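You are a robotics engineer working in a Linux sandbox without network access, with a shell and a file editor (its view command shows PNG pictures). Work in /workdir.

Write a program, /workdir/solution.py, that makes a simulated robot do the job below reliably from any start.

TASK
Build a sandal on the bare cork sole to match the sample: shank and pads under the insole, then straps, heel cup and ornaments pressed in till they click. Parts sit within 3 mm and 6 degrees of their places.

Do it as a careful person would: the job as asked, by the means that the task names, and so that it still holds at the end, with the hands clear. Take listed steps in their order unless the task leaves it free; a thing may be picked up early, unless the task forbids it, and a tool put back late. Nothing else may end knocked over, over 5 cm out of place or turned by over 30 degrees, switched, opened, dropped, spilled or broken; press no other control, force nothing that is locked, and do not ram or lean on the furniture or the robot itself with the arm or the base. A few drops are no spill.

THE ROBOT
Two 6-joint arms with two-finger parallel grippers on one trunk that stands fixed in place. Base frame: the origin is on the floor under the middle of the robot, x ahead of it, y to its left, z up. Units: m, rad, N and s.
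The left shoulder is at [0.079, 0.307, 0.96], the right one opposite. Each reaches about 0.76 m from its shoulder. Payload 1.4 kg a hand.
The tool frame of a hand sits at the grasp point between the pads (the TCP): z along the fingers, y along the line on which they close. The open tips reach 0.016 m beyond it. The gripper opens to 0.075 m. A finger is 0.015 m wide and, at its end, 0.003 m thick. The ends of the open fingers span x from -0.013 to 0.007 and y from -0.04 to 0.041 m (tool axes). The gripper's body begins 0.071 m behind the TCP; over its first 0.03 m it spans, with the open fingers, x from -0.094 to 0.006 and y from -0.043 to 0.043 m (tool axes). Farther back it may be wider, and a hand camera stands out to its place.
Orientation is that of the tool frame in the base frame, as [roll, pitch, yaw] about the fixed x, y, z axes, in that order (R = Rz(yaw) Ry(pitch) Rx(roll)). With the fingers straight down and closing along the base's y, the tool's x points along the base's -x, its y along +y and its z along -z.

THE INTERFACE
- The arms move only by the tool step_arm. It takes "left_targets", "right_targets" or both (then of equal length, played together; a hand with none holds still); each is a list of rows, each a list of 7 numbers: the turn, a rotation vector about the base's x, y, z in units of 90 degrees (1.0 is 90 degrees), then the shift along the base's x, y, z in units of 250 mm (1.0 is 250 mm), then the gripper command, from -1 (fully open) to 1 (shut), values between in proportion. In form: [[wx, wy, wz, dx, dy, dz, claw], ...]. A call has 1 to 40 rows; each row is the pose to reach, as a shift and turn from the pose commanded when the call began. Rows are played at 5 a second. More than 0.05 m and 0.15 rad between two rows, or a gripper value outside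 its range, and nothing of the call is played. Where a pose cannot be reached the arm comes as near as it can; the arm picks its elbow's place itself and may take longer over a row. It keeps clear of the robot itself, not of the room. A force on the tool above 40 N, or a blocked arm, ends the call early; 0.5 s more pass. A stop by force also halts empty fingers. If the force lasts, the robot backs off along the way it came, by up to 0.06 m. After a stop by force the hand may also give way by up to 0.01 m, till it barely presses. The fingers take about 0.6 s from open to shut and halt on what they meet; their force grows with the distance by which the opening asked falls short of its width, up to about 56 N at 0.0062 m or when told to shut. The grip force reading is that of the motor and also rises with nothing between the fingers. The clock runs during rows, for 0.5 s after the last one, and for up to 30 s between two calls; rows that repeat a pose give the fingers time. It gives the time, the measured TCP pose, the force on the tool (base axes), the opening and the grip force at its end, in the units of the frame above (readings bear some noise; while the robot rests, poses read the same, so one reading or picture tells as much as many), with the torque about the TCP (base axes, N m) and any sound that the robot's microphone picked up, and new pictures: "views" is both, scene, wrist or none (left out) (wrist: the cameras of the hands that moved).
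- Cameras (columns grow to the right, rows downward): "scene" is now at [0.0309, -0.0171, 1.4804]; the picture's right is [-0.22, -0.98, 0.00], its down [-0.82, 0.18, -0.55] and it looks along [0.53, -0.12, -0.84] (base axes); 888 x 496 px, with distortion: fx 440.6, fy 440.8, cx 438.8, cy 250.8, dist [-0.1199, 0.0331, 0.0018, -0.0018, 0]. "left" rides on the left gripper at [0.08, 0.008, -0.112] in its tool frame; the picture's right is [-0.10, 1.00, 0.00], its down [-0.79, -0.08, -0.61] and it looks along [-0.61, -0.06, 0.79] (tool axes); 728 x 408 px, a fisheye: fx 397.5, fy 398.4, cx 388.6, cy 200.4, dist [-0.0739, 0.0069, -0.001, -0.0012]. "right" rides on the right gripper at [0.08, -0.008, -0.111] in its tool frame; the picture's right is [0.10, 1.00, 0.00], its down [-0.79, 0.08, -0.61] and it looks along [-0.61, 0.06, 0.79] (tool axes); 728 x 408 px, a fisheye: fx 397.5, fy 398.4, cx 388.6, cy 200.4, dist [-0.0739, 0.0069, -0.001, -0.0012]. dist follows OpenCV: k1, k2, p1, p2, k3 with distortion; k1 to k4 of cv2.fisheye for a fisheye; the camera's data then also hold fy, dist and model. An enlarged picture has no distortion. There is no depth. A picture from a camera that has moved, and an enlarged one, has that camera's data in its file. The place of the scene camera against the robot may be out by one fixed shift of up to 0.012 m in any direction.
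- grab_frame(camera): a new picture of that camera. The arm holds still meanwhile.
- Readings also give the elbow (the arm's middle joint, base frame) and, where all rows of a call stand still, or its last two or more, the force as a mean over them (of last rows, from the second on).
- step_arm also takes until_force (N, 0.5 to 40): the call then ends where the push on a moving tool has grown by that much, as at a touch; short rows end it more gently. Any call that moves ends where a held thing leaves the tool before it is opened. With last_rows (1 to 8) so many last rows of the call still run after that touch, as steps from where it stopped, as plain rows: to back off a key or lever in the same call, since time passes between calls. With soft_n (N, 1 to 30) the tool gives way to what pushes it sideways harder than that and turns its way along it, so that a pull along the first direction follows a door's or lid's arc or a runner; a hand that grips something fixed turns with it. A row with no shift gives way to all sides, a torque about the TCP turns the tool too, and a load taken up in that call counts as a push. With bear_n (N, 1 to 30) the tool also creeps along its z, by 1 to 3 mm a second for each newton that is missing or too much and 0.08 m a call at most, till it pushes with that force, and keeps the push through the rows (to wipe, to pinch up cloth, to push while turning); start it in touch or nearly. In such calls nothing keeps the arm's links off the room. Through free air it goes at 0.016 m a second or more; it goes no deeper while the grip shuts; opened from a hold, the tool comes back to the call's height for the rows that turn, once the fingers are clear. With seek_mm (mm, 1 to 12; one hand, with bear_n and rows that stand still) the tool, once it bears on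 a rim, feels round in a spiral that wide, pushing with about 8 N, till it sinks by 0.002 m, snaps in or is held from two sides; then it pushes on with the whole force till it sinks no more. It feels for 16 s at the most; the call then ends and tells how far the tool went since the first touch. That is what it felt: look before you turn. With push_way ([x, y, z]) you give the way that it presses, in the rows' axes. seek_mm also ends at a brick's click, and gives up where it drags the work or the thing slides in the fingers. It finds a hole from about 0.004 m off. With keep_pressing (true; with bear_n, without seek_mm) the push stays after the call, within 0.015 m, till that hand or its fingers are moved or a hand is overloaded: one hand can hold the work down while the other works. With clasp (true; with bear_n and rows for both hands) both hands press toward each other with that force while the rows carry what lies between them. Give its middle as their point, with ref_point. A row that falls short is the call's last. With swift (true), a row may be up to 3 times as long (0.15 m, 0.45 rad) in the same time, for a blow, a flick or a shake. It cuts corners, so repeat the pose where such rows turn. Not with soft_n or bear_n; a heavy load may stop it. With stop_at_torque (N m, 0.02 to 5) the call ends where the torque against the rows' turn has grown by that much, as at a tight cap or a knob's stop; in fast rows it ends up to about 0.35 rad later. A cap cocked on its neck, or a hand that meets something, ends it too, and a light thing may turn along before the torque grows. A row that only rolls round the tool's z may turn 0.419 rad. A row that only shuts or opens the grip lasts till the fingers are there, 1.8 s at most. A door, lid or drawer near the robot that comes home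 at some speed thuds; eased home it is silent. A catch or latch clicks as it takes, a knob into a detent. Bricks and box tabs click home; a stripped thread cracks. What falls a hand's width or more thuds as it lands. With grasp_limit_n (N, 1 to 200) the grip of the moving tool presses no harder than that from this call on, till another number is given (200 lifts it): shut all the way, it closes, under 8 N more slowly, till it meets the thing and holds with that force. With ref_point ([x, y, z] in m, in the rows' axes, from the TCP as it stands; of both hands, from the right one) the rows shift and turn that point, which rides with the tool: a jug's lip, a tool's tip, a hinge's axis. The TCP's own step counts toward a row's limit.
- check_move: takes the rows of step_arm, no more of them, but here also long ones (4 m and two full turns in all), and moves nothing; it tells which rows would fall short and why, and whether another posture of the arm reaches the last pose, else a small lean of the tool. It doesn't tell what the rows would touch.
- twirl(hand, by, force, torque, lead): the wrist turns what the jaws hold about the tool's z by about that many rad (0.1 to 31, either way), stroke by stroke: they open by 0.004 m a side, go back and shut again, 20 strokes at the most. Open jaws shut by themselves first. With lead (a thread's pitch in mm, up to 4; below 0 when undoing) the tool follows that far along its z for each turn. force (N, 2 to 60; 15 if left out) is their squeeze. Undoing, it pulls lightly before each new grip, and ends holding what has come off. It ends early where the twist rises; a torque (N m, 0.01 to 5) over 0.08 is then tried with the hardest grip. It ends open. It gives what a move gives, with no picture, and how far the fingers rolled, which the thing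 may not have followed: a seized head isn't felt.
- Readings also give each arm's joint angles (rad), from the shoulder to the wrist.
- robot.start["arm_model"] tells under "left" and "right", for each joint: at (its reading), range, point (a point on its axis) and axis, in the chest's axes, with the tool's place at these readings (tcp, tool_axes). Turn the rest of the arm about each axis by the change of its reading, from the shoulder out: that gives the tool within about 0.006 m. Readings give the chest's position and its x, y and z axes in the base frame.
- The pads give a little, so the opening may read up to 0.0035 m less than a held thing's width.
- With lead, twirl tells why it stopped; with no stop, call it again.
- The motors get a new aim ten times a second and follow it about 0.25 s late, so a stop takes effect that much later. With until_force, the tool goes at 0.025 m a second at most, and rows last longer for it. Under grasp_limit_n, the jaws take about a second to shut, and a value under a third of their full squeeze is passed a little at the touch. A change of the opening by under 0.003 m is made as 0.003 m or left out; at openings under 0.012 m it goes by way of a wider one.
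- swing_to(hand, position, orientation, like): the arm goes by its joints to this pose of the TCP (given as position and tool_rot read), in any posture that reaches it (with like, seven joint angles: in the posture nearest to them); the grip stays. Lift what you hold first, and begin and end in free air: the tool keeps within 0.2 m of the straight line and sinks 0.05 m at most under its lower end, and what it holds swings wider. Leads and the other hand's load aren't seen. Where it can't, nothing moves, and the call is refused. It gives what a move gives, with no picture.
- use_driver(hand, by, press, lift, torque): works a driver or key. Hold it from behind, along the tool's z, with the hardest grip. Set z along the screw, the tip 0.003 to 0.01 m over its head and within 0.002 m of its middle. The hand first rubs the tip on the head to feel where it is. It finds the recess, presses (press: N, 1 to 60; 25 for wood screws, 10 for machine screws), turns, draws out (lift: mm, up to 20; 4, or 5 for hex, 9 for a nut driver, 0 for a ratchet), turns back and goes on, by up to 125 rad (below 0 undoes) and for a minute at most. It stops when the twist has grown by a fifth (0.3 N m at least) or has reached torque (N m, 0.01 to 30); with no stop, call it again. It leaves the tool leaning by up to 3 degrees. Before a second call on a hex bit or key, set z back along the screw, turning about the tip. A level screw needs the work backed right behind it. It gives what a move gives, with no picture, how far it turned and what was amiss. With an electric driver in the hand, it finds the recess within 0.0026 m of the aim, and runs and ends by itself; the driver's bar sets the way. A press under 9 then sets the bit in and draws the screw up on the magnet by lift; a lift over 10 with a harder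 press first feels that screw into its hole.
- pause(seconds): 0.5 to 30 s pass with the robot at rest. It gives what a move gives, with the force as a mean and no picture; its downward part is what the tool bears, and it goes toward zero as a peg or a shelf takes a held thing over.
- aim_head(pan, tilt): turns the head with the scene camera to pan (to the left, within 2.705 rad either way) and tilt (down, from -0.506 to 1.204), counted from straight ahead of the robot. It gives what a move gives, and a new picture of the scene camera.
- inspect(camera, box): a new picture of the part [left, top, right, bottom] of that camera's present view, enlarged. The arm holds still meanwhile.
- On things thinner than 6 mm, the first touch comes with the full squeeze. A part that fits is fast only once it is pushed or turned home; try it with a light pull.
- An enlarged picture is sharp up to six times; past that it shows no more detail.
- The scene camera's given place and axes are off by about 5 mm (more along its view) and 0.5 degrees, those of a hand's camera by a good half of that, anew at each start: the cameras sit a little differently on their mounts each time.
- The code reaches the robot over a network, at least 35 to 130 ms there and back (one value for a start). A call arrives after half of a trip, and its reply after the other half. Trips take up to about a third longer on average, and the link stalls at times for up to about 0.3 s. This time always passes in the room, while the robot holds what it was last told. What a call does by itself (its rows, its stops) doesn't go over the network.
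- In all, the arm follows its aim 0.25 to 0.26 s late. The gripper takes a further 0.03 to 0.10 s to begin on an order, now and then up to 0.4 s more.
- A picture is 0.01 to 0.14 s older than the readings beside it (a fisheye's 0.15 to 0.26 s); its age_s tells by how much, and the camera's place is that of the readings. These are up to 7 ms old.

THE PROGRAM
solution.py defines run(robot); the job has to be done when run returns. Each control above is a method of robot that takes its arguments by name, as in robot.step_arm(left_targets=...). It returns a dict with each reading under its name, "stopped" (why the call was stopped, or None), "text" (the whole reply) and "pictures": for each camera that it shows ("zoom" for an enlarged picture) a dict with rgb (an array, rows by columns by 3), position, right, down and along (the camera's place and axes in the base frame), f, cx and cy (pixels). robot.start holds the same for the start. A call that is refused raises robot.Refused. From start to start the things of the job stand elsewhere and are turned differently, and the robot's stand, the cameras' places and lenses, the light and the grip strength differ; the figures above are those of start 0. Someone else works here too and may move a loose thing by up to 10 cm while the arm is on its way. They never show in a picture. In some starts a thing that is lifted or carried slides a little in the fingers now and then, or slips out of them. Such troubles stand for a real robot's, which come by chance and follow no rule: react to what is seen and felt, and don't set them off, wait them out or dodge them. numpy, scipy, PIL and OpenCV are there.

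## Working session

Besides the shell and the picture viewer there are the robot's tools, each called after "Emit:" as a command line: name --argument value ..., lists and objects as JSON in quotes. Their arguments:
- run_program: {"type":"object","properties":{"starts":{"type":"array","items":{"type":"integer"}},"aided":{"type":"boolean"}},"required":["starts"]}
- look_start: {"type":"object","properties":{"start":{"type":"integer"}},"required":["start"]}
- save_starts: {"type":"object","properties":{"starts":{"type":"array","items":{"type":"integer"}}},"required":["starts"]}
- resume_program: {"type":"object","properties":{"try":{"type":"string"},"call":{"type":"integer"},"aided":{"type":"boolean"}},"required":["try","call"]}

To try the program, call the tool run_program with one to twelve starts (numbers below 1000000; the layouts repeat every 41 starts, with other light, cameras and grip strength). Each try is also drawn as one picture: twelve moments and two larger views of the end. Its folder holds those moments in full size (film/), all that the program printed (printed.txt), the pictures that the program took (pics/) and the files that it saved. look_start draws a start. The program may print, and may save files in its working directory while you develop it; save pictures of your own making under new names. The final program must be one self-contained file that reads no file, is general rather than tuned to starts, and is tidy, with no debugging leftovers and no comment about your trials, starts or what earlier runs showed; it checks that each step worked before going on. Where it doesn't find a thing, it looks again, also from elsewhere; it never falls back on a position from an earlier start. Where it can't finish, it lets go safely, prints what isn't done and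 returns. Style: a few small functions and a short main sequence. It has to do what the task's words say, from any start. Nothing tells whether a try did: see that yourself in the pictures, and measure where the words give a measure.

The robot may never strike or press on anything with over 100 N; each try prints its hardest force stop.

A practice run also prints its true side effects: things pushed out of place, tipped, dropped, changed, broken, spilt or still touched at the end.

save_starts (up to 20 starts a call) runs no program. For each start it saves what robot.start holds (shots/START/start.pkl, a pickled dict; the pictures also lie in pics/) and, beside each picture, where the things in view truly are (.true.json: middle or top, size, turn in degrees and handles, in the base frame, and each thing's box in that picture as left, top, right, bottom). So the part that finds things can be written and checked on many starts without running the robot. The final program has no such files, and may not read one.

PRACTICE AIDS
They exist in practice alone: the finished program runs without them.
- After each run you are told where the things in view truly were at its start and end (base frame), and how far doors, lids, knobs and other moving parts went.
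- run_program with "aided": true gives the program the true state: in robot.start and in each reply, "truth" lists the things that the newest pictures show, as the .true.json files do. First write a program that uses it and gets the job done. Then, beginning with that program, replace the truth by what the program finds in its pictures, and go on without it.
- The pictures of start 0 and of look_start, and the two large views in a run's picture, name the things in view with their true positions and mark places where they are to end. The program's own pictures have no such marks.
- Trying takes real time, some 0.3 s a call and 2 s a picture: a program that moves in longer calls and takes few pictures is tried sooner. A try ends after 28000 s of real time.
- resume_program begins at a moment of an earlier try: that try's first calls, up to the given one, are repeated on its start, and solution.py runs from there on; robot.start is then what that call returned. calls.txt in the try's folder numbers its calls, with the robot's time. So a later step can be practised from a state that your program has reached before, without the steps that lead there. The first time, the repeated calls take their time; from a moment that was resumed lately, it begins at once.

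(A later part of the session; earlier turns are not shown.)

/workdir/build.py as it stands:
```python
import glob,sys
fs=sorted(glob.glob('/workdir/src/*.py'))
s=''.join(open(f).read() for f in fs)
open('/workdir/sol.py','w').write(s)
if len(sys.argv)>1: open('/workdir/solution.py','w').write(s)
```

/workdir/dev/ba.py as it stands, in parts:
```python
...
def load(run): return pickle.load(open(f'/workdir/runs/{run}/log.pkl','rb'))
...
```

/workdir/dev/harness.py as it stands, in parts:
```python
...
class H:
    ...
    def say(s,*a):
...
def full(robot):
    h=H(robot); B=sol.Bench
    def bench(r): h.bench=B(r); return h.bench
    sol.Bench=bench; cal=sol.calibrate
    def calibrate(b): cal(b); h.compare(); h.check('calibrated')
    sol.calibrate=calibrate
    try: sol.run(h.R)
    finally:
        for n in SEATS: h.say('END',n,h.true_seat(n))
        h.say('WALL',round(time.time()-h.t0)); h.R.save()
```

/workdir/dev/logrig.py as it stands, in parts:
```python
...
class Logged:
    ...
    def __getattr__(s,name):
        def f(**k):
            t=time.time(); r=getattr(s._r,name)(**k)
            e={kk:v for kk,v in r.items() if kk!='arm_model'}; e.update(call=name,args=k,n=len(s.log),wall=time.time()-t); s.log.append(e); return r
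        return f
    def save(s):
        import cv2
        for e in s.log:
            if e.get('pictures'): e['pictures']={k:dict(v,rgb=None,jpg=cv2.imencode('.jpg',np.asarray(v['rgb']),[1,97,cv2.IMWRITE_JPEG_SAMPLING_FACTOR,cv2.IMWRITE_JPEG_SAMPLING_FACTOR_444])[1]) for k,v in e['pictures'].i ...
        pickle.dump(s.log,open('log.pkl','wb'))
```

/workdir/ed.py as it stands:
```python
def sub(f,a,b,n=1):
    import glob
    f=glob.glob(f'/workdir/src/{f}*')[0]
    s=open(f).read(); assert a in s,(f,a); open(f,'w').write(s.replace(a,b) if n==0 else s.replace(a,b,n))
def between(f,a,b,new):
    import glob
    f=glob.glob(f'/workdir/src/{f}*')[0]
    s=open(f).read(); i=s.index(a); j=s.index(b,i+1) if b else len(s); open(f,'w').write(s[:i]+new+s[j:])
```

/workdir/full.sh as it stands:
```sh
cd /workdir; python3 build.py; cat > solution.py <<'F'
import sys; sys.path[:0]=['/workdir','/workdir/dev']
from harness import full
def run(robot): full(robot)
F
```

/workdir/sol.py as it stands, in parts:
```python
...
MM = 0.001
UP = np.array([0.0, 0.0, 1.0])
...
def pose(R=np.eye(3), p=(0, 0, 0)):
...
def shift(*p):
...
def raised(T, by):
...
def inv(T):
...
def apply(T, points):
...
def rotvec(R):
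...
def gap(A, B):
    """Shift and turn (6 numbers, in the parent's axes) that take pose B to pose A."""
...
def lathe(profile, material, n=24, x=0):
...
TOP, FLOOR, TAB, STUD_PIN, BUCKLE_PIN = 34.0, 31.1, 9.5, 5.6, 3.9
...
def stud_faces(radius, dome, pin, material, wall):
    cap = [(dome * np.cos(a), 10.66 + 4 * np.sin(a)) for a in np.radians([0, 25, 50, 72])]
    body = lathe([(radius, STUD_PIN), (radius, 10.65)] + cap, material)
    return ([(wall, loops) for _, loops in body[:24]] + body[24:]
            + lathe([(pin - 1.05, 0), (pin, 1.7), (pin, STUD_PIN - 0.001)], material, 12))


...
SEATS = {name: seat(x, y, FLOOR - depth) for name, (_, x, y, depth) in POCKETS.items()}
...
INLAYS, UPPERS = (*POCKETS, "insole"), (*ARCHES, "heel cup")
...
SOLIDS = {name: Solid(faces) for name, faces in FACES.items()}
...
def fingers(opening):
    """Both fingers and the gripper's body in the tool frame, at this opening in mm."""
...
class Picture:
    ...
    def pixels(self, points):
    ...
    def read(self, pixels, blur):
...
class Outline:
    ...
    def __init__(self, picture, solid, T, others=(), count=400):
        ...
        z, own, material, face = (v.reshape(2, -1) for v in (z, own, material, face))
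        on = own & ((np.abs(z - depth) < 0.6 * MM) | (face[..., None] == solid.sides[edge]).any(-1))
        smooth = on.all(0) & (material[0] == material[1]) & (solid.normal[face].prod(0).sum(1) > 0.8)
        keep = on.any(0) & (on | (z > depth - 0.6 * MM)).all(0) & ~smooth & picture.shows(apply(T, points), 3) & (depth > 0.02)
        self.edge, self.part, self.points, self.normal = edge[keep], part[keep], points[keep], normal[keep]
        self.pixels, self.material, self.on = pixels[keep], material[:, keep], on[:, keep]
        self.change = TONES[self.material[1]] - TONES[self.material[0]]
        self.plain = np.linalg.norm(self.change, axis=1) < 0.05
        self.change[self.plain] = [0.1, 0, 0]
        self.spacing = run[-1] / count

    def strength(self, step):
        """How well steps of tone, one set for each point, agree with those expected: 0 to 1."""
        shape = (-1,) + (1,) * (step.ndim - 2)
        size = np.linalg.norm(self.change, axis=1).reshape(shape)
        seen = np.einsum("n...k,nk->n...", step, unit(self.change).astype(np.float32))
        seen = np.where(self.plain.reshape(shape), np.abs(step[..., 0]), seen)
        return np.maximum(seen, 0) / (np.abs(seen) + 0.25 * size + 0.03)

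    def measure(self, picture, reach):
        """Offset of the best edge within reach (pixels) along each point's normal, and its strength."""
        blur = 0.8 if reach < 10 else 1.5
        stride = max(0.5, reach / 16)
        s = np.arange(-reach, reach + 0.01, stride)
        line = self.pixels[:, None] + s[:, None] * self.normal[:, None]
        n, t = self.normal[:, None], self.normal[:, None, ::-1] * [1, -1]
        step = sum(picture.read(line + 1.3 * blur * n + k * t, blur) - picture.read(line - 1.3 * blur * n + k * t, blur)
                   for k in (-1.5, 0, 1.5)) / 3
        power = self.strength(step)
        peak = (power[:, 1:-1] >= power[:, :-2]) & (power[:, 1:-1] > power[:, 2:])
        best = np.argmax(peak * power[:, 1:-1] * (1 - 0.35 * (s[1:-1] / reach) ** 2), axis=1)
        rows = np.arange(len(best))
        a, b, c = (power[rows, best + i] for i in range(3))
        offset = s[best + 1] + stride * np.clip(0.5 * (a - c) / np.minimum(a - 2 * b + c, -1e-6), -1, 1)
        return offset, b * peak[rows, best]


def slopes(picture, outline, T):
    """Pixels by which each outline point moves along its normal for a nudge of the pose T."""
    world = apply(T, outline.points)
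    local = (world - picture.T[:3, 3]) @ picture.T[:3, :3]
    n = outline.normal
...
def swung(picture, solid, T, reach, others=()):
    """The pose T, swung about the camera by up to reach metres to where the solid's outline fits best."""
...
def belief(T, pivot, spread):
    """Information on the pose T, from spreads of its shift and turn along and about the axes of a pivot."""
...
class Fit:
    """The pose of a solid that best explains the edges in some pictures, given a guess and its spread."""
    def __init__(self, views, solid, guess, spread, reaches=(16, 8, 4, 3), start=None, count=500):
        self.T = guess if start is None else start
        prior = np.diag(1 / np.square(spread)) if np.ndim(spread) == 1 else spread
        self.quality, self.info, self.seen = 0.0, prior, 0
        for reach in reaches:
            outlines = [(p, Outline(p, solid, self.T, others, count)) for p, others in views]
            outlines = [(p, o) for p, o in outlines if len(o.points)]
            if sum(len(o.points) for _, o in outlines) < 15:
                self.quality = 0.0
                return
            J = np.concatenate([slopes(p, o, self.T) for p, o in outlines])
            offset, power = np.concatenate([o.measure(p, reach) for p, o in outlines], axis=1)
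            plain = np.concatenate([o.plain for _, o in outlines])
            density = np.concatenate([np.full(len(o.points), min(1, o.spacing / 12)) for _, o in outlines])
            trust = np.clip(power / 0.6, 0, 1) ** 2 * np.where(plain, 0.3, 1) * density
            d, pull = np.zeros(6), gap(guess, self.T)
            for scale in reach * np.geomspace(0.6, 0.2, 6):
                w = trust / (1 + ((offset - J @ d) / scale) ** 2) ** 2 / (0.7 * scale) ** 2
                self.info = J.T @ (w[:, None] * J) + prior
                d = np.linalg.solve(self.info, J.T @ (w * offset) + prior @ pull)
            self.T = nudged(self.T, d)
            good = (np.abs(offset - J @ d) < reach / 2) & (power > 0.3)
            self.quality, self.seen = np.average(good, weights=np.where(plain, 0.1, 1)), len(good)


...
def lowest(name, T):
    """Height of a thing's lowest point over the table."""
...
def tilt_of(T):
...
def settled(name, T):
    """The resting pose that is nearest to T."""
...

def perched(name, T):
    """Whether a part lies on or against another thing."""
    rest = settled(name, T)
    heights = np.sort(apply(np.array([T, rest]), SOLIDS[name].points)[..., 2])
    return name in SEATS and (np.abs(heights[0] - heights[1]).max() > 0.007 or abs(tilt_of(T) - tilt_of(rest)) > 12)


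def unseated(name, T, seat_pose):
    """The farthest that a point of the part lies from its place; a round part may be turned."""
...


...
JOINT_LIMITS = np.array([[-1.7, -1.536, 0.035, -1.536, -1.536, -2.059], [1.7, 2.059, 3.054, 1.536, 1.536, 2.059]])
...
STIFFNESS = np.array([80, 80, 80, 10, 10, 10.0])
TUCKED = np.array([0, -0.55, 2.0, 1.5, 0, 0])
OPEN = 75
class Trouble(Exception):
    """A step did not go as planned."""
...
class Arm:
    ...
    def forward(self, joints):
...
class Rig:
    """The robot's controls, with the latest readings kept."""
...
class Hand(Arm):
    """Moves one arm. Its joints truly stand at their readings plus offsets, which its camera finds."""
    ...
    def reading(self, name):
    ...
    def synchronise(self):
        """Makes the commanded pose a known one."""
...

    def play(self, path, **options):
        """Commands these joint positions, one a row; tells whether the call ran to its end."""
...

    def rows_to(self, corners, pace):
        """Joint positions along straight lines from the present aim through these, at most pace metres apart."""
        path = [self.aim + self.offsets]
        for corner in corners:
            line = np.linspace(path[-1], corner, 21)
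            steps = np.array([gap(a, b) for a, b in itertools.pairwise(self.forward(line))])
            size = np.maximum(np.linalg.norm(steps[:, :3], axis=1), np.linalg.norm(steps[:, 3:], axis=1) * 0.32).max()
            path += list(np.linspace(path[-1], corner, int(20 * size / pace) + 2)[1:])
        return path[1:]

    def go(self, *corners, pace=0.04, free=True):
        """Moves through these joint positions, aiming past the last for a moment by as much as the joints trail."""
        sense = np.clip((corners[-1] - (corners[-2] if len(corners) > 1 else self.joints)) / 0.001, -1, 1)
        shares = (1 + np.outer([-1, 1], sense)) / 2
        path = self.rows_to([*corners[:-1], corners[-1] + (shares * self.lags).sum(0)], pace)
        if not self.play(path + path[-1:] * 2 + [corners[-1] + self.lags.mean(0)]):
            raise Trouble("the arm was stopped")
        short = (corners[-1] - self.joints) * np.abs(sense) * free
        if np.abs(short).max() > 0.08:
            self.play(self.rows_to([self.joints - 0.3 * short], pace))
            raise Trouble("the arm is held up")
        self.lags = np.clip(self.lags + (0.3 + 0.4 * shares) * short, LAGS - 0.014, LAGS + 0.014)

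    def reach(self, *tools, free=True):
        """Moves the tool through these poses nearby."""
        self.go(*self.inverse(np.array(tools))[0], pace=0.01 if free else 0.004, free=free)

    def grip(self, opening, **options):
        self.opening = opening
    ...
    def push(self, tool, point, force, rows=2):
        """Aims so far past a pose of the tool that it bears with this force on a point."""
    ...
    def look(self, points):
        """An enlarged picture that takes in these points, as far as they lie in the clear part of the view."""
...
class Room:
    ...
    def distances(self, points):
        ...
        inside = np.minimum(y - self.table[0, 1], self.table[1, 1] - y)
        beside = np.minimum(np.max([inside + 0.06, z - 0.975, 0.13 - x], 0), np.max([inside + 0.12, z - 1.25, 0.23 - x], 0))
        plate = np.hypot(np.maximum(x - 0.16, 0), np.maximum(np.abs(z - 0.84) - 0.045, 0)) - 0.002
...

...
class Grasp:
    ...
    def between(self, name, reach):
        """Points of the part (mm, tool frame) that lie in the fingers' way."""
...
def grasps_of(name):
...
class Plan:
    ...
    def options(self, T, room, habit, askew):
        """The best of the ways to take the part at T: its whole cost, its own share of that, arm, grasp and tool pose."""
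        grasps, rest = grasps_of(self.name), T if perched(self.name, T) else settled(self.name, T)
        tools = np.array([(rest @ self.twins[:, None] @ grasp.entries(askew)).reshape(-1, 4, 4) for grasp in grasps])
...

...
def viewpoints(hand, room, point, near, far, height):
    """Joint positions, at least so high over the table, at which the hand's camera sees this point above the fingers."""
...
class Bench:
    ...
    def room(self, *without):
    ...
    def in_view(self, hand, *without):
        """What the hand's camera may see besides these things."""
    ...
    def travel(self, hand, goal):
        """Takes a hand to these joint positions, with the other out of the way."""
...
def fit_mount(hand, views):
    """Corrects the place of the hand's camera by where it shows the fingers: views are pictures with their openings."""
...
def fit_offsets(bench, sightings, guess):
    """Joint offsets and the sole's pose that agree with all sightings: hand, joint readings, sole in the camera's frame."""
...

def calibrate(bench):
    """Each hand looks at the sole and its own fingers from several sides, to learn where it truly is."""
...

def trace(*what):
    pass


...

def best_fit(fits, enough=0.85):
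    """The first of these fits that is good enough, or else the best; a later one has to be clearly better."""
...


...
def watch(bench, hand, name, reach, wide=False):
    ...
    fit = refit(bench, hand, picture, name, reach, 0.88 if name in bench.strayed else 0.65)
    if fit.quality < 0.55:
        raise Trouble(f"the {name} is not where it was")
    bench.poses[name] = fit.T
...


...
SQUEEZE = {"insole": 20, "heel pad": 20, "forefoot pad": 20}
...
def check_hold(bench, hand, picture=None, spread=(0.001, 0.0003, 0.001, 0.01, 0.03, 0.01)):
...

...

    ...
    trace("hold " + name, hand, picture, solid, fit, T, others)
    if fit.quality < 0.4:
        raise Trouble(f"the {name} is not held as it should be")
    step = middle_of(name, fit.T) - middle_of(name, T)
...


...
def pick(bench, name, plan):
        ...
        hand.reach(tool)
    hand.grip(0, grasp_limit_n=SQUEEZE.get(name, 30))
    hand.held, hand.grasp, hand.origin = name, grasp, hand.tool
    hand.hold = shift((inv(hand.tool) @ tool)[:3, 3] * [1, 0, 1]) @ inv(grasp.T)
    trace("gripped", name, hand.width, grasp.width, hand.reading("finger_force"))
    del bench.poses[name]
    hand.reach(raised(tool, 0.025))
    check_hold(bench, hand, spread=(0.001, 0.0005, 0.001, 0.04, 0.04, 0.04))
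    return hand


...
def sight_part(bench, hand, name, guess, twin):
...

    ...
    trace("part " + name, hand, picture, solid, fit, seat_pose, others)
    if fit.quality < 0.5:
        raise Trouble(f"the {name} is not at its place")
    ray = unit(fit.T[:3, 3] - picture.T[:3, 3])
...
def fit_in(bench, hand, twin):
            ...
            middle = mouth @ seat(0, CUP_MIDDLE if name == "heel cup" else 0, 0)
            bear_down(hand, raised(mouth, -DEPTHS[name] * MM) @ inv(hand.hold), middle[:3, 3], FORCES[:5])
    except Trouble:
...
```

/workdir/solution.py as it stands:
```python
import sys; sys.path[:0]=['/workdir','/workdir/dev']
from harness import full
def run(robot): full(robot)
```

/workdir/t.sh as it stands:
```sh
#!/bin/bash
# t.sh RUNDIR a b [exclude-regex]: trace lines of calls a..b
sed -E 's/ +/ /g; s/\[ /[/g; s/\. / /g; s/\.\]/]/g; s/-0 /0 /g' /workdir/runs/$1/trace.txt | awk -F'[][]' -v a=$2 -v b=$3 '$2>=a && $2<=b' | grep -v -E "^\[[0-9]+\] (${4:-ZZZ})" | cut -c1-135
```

```bash
cd /workdir && cp sol.py /tmp/sol0.py && python3 - <<'E'
from ed import *
sub('30','''        self.change[self.plain] = [0.1, 0, 0]
''','''        self.shiny = (self.material == SILVER).any(0) & ~self.on.all(0)
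        self.change[self.plain | self.shiny], self.plain = [0.1, 0, 0], self.plain & ~self.shiny
''')
sub('30','''        seen = np.where(self.plain.reshape(shape), np.abs(step[..., 0]), seen)
''','''        seen = np.where(self.plain.reshape(shape), np.abs(step[..., 0]), seen)
        seen[self.shiny] = np.linalg.norm(step[self.shiny], axis=-1)
''')
sub('20','''+ lathe([(pin - 1.05, 0), (pin, 1.7), (pin, STUD_PIN - 0.001)], material, 12))''','''+ lathe([(pin - 1.05, 0), (pin, 1.7), (pin, STUD_PIN - 0.001)], wall, 12))''')
E
python3 build.py; python3 dev/t_shiny.py
```

```text
/055_start0 2 true min/med 0.0 0.0 false med/max 0.03 0.05 repeat [2.83 2.83]
/055_start2 8 true min/med 0.75 0.93 false med/max 0.26 0.45 repeat [3.  3.5]
/055_start4 11 true min/med 0.74 0.95 false med/max 0.12 0.37 repeat [0.83 3.27]
/055_start7 4 true min/med 0.0 0.47 false med/max 0.17 0.22 repeat [1.56 2.83]
/055_start8 15 true min/med 0.0 0.95 false med/max 0.24 0.35 repeat [0.18 2.35]
/055_start9 12 true min/med 0.82 0.97 false med/max 0.16 0.7 repeat [0.49 1.9 ]
/057_start0 15 true min/med 0.0 0.89 false med/max 0.1 0.34 repeat [0.36 2.83]
057_start10 15 true min/med 0.0 0.96 false med/max 0.34 0.48 repeat [0.06 1.77]
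057_start11 16 true min/med 0.72 0.8 false med/max 0.23 0.51 repeat [0.48 0.82]
/057_start4 27 true min/med 0.59 0.83 false med/max 0.17 0.37 repeat [0.31 1.57]
/057_start5 7 true min/med 0.82 0.96 false med/max 0.14 0.34 repeat [0.12 0.3 ]
/057_start7 16 true min/med 0.0 0.91 false med/max 0.25 0.39 repeat [0.72 3.43]
/057_start9 31 true min/med 0.67 0.82 false med/max 0.2 0.59 repeat [0.86 1.78]
```

```bash
cd /workdir && python3 - <<'E'
from ed import *
sub('30','''        self.shiny = (self.material == SILVER).any(0) & ~self.on.all(0)
        self.change[self.plain | self.shiny], self.plain = [0.1, 0, 0], self.plain & ~self.shiny
''','''        self.change[self.plain], self.shiny = [0.1, 0, 0], (self.material == SILVER).any(0)
''')
sub('30','''        seen[self.shiny] = np.linalg.norm(step[self.shiny], axis=-1)
''','''        seen[self.shiny] = np.maximum(seen[self.shiny], 0.5 * np.abs(step[self.shiny, ..., 0]))
''')
E
python3 build.py; python3 dev/t_shiny.py; sed -i 's/0.5 \* np.abs(step\[self.shiny/0.0 * np.abs(step[self.shiny/' sol.py;  python3 dev/t_shiny.py; python3 build.py
```

```text
/055_start0 2 true min/med 0.0 0.0 false med/max 0.03 0.05 repeat [2.83 2.83]
/055_start2 8 true min/med 0.72 0.95 false med/max 0.28 0.47 repeat [0.41 2.96]
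/055_start4 11 true min/med 0.89 0.95 false med/max 0.11 0.37 repeat [0.23 1.43]
/055_start7 4 true min/med 0.0 0.43 false med/max 0.21 0.85 repeat [1.57 2.83]
/055_start8 15 true min/med 0.0 0.97 false med/max 0.18 0.39 repeat [0.13 2.91]
/055_start9 12 true min/med 0.77 0.97 false med/max 0.22 0.66 repeat [0.54 2.12]
/057_start0 15 true min/med 0.0 0.95 false med/max 0.08 0.3 repeat [2.83 3.36]
057_start10 15 true min/med 0.0 0.95 false med/max 0.29 0.37 repeat [0.08 3.01]
057_start11 16 true min/med 0.64 0.91 false med/max 0.26 0.48 repeat [0.49 0.84]
/057_start4 27 true min/med 0.53 0.89 false med/max 0.19 0.41 repeat [0.35 1.13]
/057_start5 7 true min/med 0.91 0.94 false med/max 0.15 0.32 repeat [0.13 0.52]
/057_start7 16 true min/med 0.0 0.92 false med/max 0.2 0.44 repeat [0.49 2.22]
/057_start9 31 true min/med 0.55 0.86 false med/max 0.25 0.61 repeat [0.87 3.4 ]
/055_start0 2 true min/med 0.0 0.0 false med/max 0.0 0.01 repeat [2.83 2.83]
/055_start2 8 true min/med 0.68 0.92 false med/max 0.15 0.32 repeat [0.05 0.24]
/055_start4 11 true min/med 0.7 0.95 false med/max 0.02 0.22 repeat [0.2  1.42]
/055_start7 4 true min/med 0.0 0.43 false med/max 0.19 0.33 repeat [1.56 2.83]
/055_start8 15 true min/med 0.0 0.94 false med/max 0.1 0.22 repeat [0.14 1.41]
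/055_start9 12 true min/med 0.77 0.95 false med/max 0.03 0.37 repeat [0.55 2.11]
/057_start0 15 true min/med 0.0 0.95 false med/max 0.02 0.27 repeat [0.39 2.83]
057_start10 15 true min/med 0.0 0.92 false med/max 0.2 0.28 repeat [0.09 0.16]
057_start11 16 true min/med 0.48 0.87 false med/max 0.17 0.54 repeat [0.49 1.54]
/057_start4 27 true min/med 0.15 0.86 false med/max 0.12 0.28 repeat [0.36 1.49]
/057_start5 7 true min/med 0.92 0.95 false med/max 0.09 0.29 repeat [0.13 0.2 ]
/057_start7 16 true min/med 0.0 0.94 false med/max 0.1 0.32 repeat [0.69 2.11]
/057_start9 31 true min/med 0.57 0.79 false med/max 0.11 0.39 repeat [0.42 1.47]
```

```bash
cd /workdir && python3 - <<'E'
from ed import *
sub('30','''        seen[self.shiny] = np.maximum(seen[self.shiny], 0.5 * np.abs(step[self.shiny, ..., 0]))
''','')
sub('30','''        self.change[self.plain], self.shiny = [0.1, 0, 0], (self.material == SILVER).any(0)
''','''        self.change[self.plain] = [0.1, 0, 0]
''')
sub('30','''        return offset, b * peak[rows, best]
''','''        return offset, b * peak[rows, best]

    def gleams(self, picture):
        """Which points lie on an edge of silver, which may show lighter or darker than what is beside it."""
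        a, b = (picture.read(self.pixels[:, None] + k * self.normal[:, None], 0.8)[:, 0, 0] for k in (-1.5, 1.5))
        return (self.material == SILVER).any(0) & (np.abs(a - b) > 0.02)
''')
sub('30','''            good = (np.abs(offset - J @ d) < reach / 2) & (power > 0.3)
''','''            good = (np.abs(offset - J @ d) < reach / 2) & (power > 0.3) | np.concatenate([o.gleams(p) for p, o in outlines])
''')
E
python3 build.py; python3 dev/t_shiny.py
```

```text
/055_start0 2 true min/med 0.0 0.0 false med/max 0.04 0.08 repeat [2.83 2.83]
/055_start2 8 true min/med 0.93 0.96 false med/max 0.4 0.68 repeat [0.05 0.24]
/055_start4 11 true min/med 0.94 0.97 false med/max 0.24 0.6 repeat [0.2  1.42]
/055_start7 4 true min/med 0.0 0.49 false med/max 0.43 0.89 repeat [1.56 2.83]
/055_start8 15 true min/med 0.0 0.97 false med/max 0.29 0.78 repeat [0.14 1.41]
/055_start9 12 true min/med 0.89 0.98 false med/max 0.36 0.78 repeat [0.55 2.11]
/057_start0 15 true min/med 0.0 0.96 false med/max 0.15 0.4 repeat [0.39 2.83]
057_start10 15 true min/med 0.0 0.98 false med/max 0.32 0.44 repeat [0.09 0.16]
057_start11 16 true min/med 0.67 0.93 false med/max 0.39 0.72 repeat [0.49 1.54]
/057_start4 27 true min/med 0.65 0.92 false med/max 0.3 0.65 repeat [0.36 1.49]
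/057_start5 7 true min/med 0.95 0.97 false med/max 0.17 0.5 repeat [0.13 0.2 ]
/057_start7 16 true min/med 0.0 0.97 false med/max 0.32 0.52 repeat [0.69 2.11]
/057_start9 31 true min/med 0.73 0.89 false med/max 0.37 0.77 repeat [0.42 1.47]
```

```bash
cd /workdir && python3 - <<'E'
from ed import *
sub('30','''
    def gleams(self, picture):
        """Which points lie on an edge of silver, which may show lighter or darker than what is beside it."""
        a, b = (picture.read(self.pixels[:, None] + k * self.normal[:, None], 0.8)[:, 0, 0] for k in (-1.5, 1.5))
        return (self.material == SILVER).any(0) & (np.abs(a - b) > 0.02)
''','')
sub('30',''' & (power > 0.3) | np.concatenate([o.gleams(p) for p, o in outlines])''',''' & (power > 0.3)''')
sub('70','''def best_fit(''','''def doubtful(name, fit, least):
    """Whether a fit is too poor to trust; silver mirrors what is round it, and so shows fewer edges."""
    return fit.quality < least * (0.7 if name == "large stud" else 1)


def best_fit(''')
sub('70','''    if fit.quality < 0.55:
''','''    if doubtful(name, fit, 0.55):
''')
sub('80','''    if fit.quality < 0.4:
''','''    if doubtful(name, fit, 0.4):
''')
sub('85','''    if fit.quality < 0.5:
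''','''    if doubtful(name, fit, 0.5):
''')
# held before closing
sub('80','''    hand.grip(0, grasp_limit_n=SQUEEZE.get(name, 30))
    hand.held, hand.grasp, hand.origin = name, grasp, hand.tool
    hand.hold = shift((inv(hand.tool) @ tool)[:3, 3] * [1, 0, 1]) @ inv(grasp.T)
    trace("gripped", name, hand.width, grasp.width, hand.reading("finger_force"))
    del bench.poses[name]
''','''    hand.held, hand.grasp, hand.origin = name, grasp, hand.tool
    hand.hold = shift((inv(hand.tool) @ tool)[:3, 3] * [1, 0, 1]) @ inv(grasp.T)
    del bench.poses[name]
    hand.grip(0, grasp_limit_n=SQUEEZE.get(name, 30))
    trace("gripped", name, hand.width, grasp.width, hand.reading("finger_force"))
''')
# play
between('50','''    def play(self, path''','''    def go(self''','''    def rows_to(self, corners, pace):
        """Joint positions along straight lines from the present aim through these, at most pace metres apart."""
        path = [self.aim + self.offsets]
        for corner in corners:
            tools = self.forward(np.linspace(path[-1], corner, 11))
            steps = inv(tools[:-1]) @ tools[1:]
            size = np.linalg.norm(np.r_[steps[:, :3, 3], 0.32 * rotvec(steps)], axis=1).max()
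            path += list(np.linspace(path[-1], corner, int(10 * size / pace) + 2)[1:])
        return path[1:]

    def play(self, path, **options):
        """Commands these joint positions, in rows that are short enough; tells whether that went without a stop."""
        path = [np.clip(joints - self.offsets, *JOINT_LIMITS + [[0.01], [-0.01]]) + self.offsets for joints in path]
        while path := self.rows_to(path, 0.046):
            aims, path = np.array(path[:20]) - self.offsets, path[20:]
            start, claw = self.forward(self.aim), 1 - 2 * self.opening / OPEN
            steps = [gap(T, start) for T in self.forward(aims)]
            rows = [np.r_[d[3:] / (np.pi / 2), d[:3] / 0.25, claw].tolist() for d in steps]
            reply, self.aim = self.rig("step_arm", **{f"{self.side}_targets": rows}, **options), aims[-1]
            if reply["stopped"] or "out of reach" in reply["text"]:
                self.synchronise()
            if "left the tool" in reply["text"]:
                raise Trouble("it slipped out of the fingers")
            if reply["stopped"]:
                return False
        return True

''')
sub('50','TUCKED = np.array([0, -0.55, 2.0, 1.5, 0, 0])','TUCKED = np.array([0, -0.55, 2.0, 1.45, 0, 0])')
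sub('60','0.23 - x','0.27 - x')
sub('85','FORCES[:5])','FORCES[:5 if name in UPPERS else 3])')
between('70','''def calibrate(''','''def trace(''','''def sight_sole(bench, hand):
    """Fits the sole, whose place is only roughly known, to a picture that shows the fingers too."""
    T, solid, own = bench.poses["sole"], bench.solid("sole"), bench.in_view(hand)[-1:]
    picture = hand.look(np.r_[apply(T, solid.points), apply(hand.tool, fingers(hand.opening).points)])
    fit = Fit([(picture, own)], solid, T, belief(T, picture.T, [0.02] * 3 + [0.06] * 3), (30, 24, 16, 12, 8, 5, 3, 3),
              swung(picture, solid, T, 0.05, own), 900)
    trace("calibration", hand, picture, solid, fit, T, own)
    return picture, fit


def calibrate(bench):
    """Each hand looks at the sole and its own fingers from several sides, to learn where it truly is."""
    guess, sightings = bench.poses["sole"], []
    for hand in bench.hands:
        spots = viewpoints(hand, bench.room(), guess[:3, 3] + TOP * MM * UP, 0.2, 0.34, 0.09)
        apart, views = 10 + hand.forward(spots)[:, 2, 3], []
        for opening in (75, 20, 60, 35, 50, 75, 20, 60, 35):
            hand.opening, goal = opening, spots[apart.argmax()]
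            apart = np.minimum(apart, np.linalg.norm((spots - goal) * [1.5, 1, 1, 1, 1, 0.5], axis=1))
            with contextlib.suppress(Trouble):
                bench.travel(hand, goal)
                picture, fit = sight_sole(bench, hand)
                if fit.quality > 0.5:
                    views.append((picture, hand.width))
                    sightings.append((hand, hand.joints - hand.offsets, inv(picture.T) @ fit.T))
                    fit_offsets(bench, sightings, guess)
            if len(views) == 6:
                break
        if len(views) < 3:
            raise Trouble("a hand's camera does not make out the sole")
        fit_mount(hand, views)
    trace("residuals", fit_offsets(bench, sightings, guess)[:-15].reshape(-1, 6).std(0))
    moved_by = shift(bench.poses["sole"][:3, 3] - guess[:3, 3])
    bench.poses.update({name: moved_by @ T for name, T in bench.poses.items() if name != "sole"})
    bench.table, bench.correction = bench.table + moved_by[:2, 3], moved_by @ bench.correction


''')
E
cat ed.py; python3 build.py; sed -n '/def rows_to/,/def reach/p' sol.py | head -5; ./t.sh 057_start9 509 527; python3 dev/tr.py 057_start9 'small dome' 505 527 | cut -c1-130
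```

```text
def sub(f,a,b,n=1):
    import glob
    f=glob.glob(f'/workdir/src/{f}*')[0]
    s=open(f).read(); assert a in s,(f,a); open(f,'w').write(s.replace(a,b) if n==0 else s.replace(a,b,n))
def between(f,a,b,new):
    import glob
    f=glob.glob(f'/workdir/src/{f}*')[0]
    s=open(f).read(); i=s.index(a); j=s.index(b,i+1) if b else len(s); open(f,'w').write(s[:i]+new+s[j:])
    def rows_to(self, corners, pace):
        """Joint positions along straight lines from the present aim through these, at most pace metres apart."""
        path = [self.aim + self.offsets]
        for corner in corners:
            tools = self.forward(np.linspace(path[-1], corner, 11))
[512] scan [37.4 -10.3 74 ] {'small stud': array([376., -96., 745])}
[514] evenness 0.9719771665801765 0.9256086564472498 21.38250470161438
[514] small stud r q 0.97 n 352 [0.2 -1.9 -6.8 -3.8 -9.5 4.6]
[514] sole r q 0.98 n 65 [-1.5 -1.1 0.8 0.1 0.1 0 ]
[514] TROUBLE no hand can get at the small stud
[516] scan [37.4 -10.3 74 ] {'small stud': array([376., -95., 747])}
[521] evenness 0.9120654396728018 0.955595026642984 17.695671319961548
[521] small stud l q 0.91 n 372 [4.7 -18.7 -14.2 138.8 34.7 11.4]
[521] large stud l q 0.77 n 346 [5.7 -7.7 2.7 -0.5 -0.2 0.1]
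[523] TROUBLE there is no clear way
[525] large stud r q 0.94 n 319 [-9.7 12.4 0.3 -0.1 -0.1 0.3]
[525] scan [38.1 -11.4 74 ] {'small stud': array([372., -96., 745])}
[527] evenness 0.9410282258064516 0.9468902865129281 28.691473007202163
[527] small stud r q 0.94 n 382 [-1.4 -3.3 -2.9 -1 3.4 -2.4]
[527] large stud r q 0.95 n 115 [-0.3 -0.8 -0.1 -0.1 0 0.2]
505 r ([0.532, -0.039, 0.82], -10.0, 6) | [0.5287, -0.0358, 0.836] [-2.995, 0.635, -3.053] 0.0125 60.2 [2.9, 1.1, 0.5]  
506 r ([0.373, -0.107, 0.766], 73.0, 43) | [0.3778, -0.1004, 0.7859] [3.105, -0.26, -1.604] 0.0125 60.0 [0.0, 0.2, -1.1]  
507 r ([0.375, -0.106, 0.746], 73.0, 43) | [0.3789, -0.0995, 0.7653] [3.107, -0.257, -1.604] 0.0125 59.8 [-1.7, -0.6, 0.4]  
508 r ([0.375, -0.106, 0.746], 73.0, 43) | [0.3789, -0.0994, 0.7654] [3.107, -0.257, -1.604] 0.0125 59.7 [-0.2, 0.0, -0.4]  
509 r ([0.374, -0.106, 0.746], 70.0, 43) | [0.3787, -0.0994, 0.7655] [3.107, -0.257, -1.602] 0.0245 0.1 [-1.0, -1.8, 0.1]  
510 r ([0.374, -0.106, 0.746], 70.0, 43) | [0.3823, -0.0849, 0.7863] [3.114, -0.255, -1.606] 0.0245 0.1 [0.4, -0.4, -0.2]  
511 r ([0.374, -0.106, 0.746], 70.0, 43) | [0.3385, -0.0973, 0.9173] [-3.052, -0.492, -0.729] 0.075 0.0 [0.0, 0.4, 1.2]  
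513 r ([0.374, -0.106, 0.746], 70.0, 43) | [0.3888, -0.0803, 0.8511] [-3.101, -0.277, -1.996] 0.06 0.1 [0.2, -0.5, -0.4]  
515 r ([0.374, -0.106, 0.746], 70.0, 43) | [0.3389, -0.0975, 0.9156] [-3.053, -0.499, -0.733] 0.075 0.0 [-0.1, -1.0, 0.4]  
517 r ([0.374, -0.106, 0.746], 70.0, 43) | [0.2035, -0.425, 1.0071] [-2.916, 0.031, 3.121] 0.075 0.0 [1.1, 0.1, 0.2]  
518 r ([0.374, -0.106, 0.746], 70.0, 43) | [0.1055, -0.407, 1.0321] [-3.098, 0.171, 2.021] 0.075 0.1 [0.5, 0.6, 1.3]  
519 l ([0.374, -0.106, 0.746], 70.0, 43) | [0.4189, 0.0553, 0.8642] [3.142, 0.755, 1.813] 0.061 0.2 [-0.7, 0.8, 0.7]  
520 l ([0.374, -0.106, 0.746], 70.0, 43) | [0.3699, -0.0421, 0.8299] [3.037, 0.827, 1.4] 0.061 0.1 [-1.4, 0.3, 0.1]  
522 l ([0.374, -0.106, 0.746], 70.0, 43) | [0.1917, 0.4314, 1.0176] [-3.081, 0.318, -2.479] 0.061 0.0 [0.6, 0.4, 0.7]  
523 l ([0.374, -0.106, 0.746], 70.0, 43) | [0.1242, 0.4134, 1.0287] [-3.124, 0.255, -2.138] 0.061 0.0 [0.1, -0.3, -0.9]  
524 r ([0.374, -0.106, 0.746], 70.0, 43) | [0.3797, -0.1227, 0.8806] [-2.889, -0.397, 1.489] 0.075 0.1 [-1.0, 0.0, -0.3]  
526 r ([0.374, -0.106, 0.746], 70.0, 43) | [0.3897, -0.0926, 0.8475] [-2.957, 0.096, 1.826] 0.06 0.1 [-1.6, -0.6, -1.0]  
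```

```bash
cd /workdir && python3 - <<'E'
from ed import *
between('40','''def perched(''','''def unseated(''','''def afloat(name, T):
    """The pose T, raised if it seems to be sunk into the table."""
    return raised(T, max(0, -lowest(name, T)))


def perched(name, T):
    """Whether a part lies on or against another thing."""
    rest = settled(name, T)
    heights = np.sort(apply(np.array([afloat(name, T), rest]), SOLIDS[name].points)[..., 2])
    return name in SEATS and (np.abs(heights[0] - heights[1]).max() > 0.007 or abs(tilt_of(T) - tilt_of(rest)) > 12)


''')
sub('60','grasps_of(self.name), T if perched(self.name, T) else settled(self.name, T)','grasps_of(self.name), (afloat if perched(self.name, T) else settled)(self.name, T)')
# harness: keep pictures compressed at once
s=open('dev/logrig.py').read()
s=s.replace("s.log.append(e); return r","s.pack(e); s.log.append(e); return r")
i=s.index("    def save(s):")
s=s[:i]+'''    def pack(s,e):
        import cv2
        if e.get('pictures'): e['pictures']={k:v if v['rgb'] is None else dict(v,rgb=None,jpg=cv2.imencode('.jpg',np.asarray(v['rgb']),[1,97,cv2.IMWRITE_JPEG_SAMPLING_FACTOR,cv2.IMWRITE_JPEG_SAMPLING_FACTOR_444])[1]) for k,v in e['pictures'].items()}
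    def save(s):
        s.pack(s.log[0]); pickle.dump(s.log,open('log.pkl','wb'))
'''
open('dev/logrig.py','w').write(s)
s=open('dev/harness.py').read()
s=s.replace("h.say('WALL',round(time.time()-h.t0))","h.say('WALL',round(time.time()-h.t0),'MB',__import__('resource').getrusage(0).ru_maxrss//1024)")
open('dev/harness.py','w').write(s)
E
./full.sh; python3 - <<'E'
import sys; sys.path[:0]=['/workdir','/workdir/dev']
from sol import *
import pickle
L=pickle.load(open('/workdir/runs/057_start6/log.pkl','rb'))
class R:
    start=dict(L[0],pictures={k:dict(v,rgb=cv2.imdecode(v['jpg'],1)) for k,v in L[0]['pictures'].items()})
    class Refused(Exception): pass
    def step_arm(s,**k):
        rows=np.array(list(k.values())[0]); T=pose(Rotation.from_rotvec(rows[:,:3]*np.pi/2).as_matrix(),rows[:,3:6]*.25); T=np.r_[np.eye(4)[None],T]
        d=np.array([gap(a,b) for a,b in zip(T[1:],T[:-1])]); print(len(rows),np.linalg.norm(d[:,:3],axis=1).max().round(3),np.linalg.norm(d[:,3:],axis=1).max().round(3))
        return dict(stopped=None,text='')
h=Hand(Rig(R()),'left'); h.play(h.rows_to([TUCKED+[1.1,0,0,0,0,0],np.array([-1,.9,.8,.3,.5,1.9])],.04)); h.grip(20); h.push(h.forward(h.aim),h.forward(h.aim)[:3,3],-35*UP,3)
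E
```

```text
20 0.033 0.113
20 0.038 0.106
6 0.041 0.087
2 0.0 0.0
11 0.045 0.123
```

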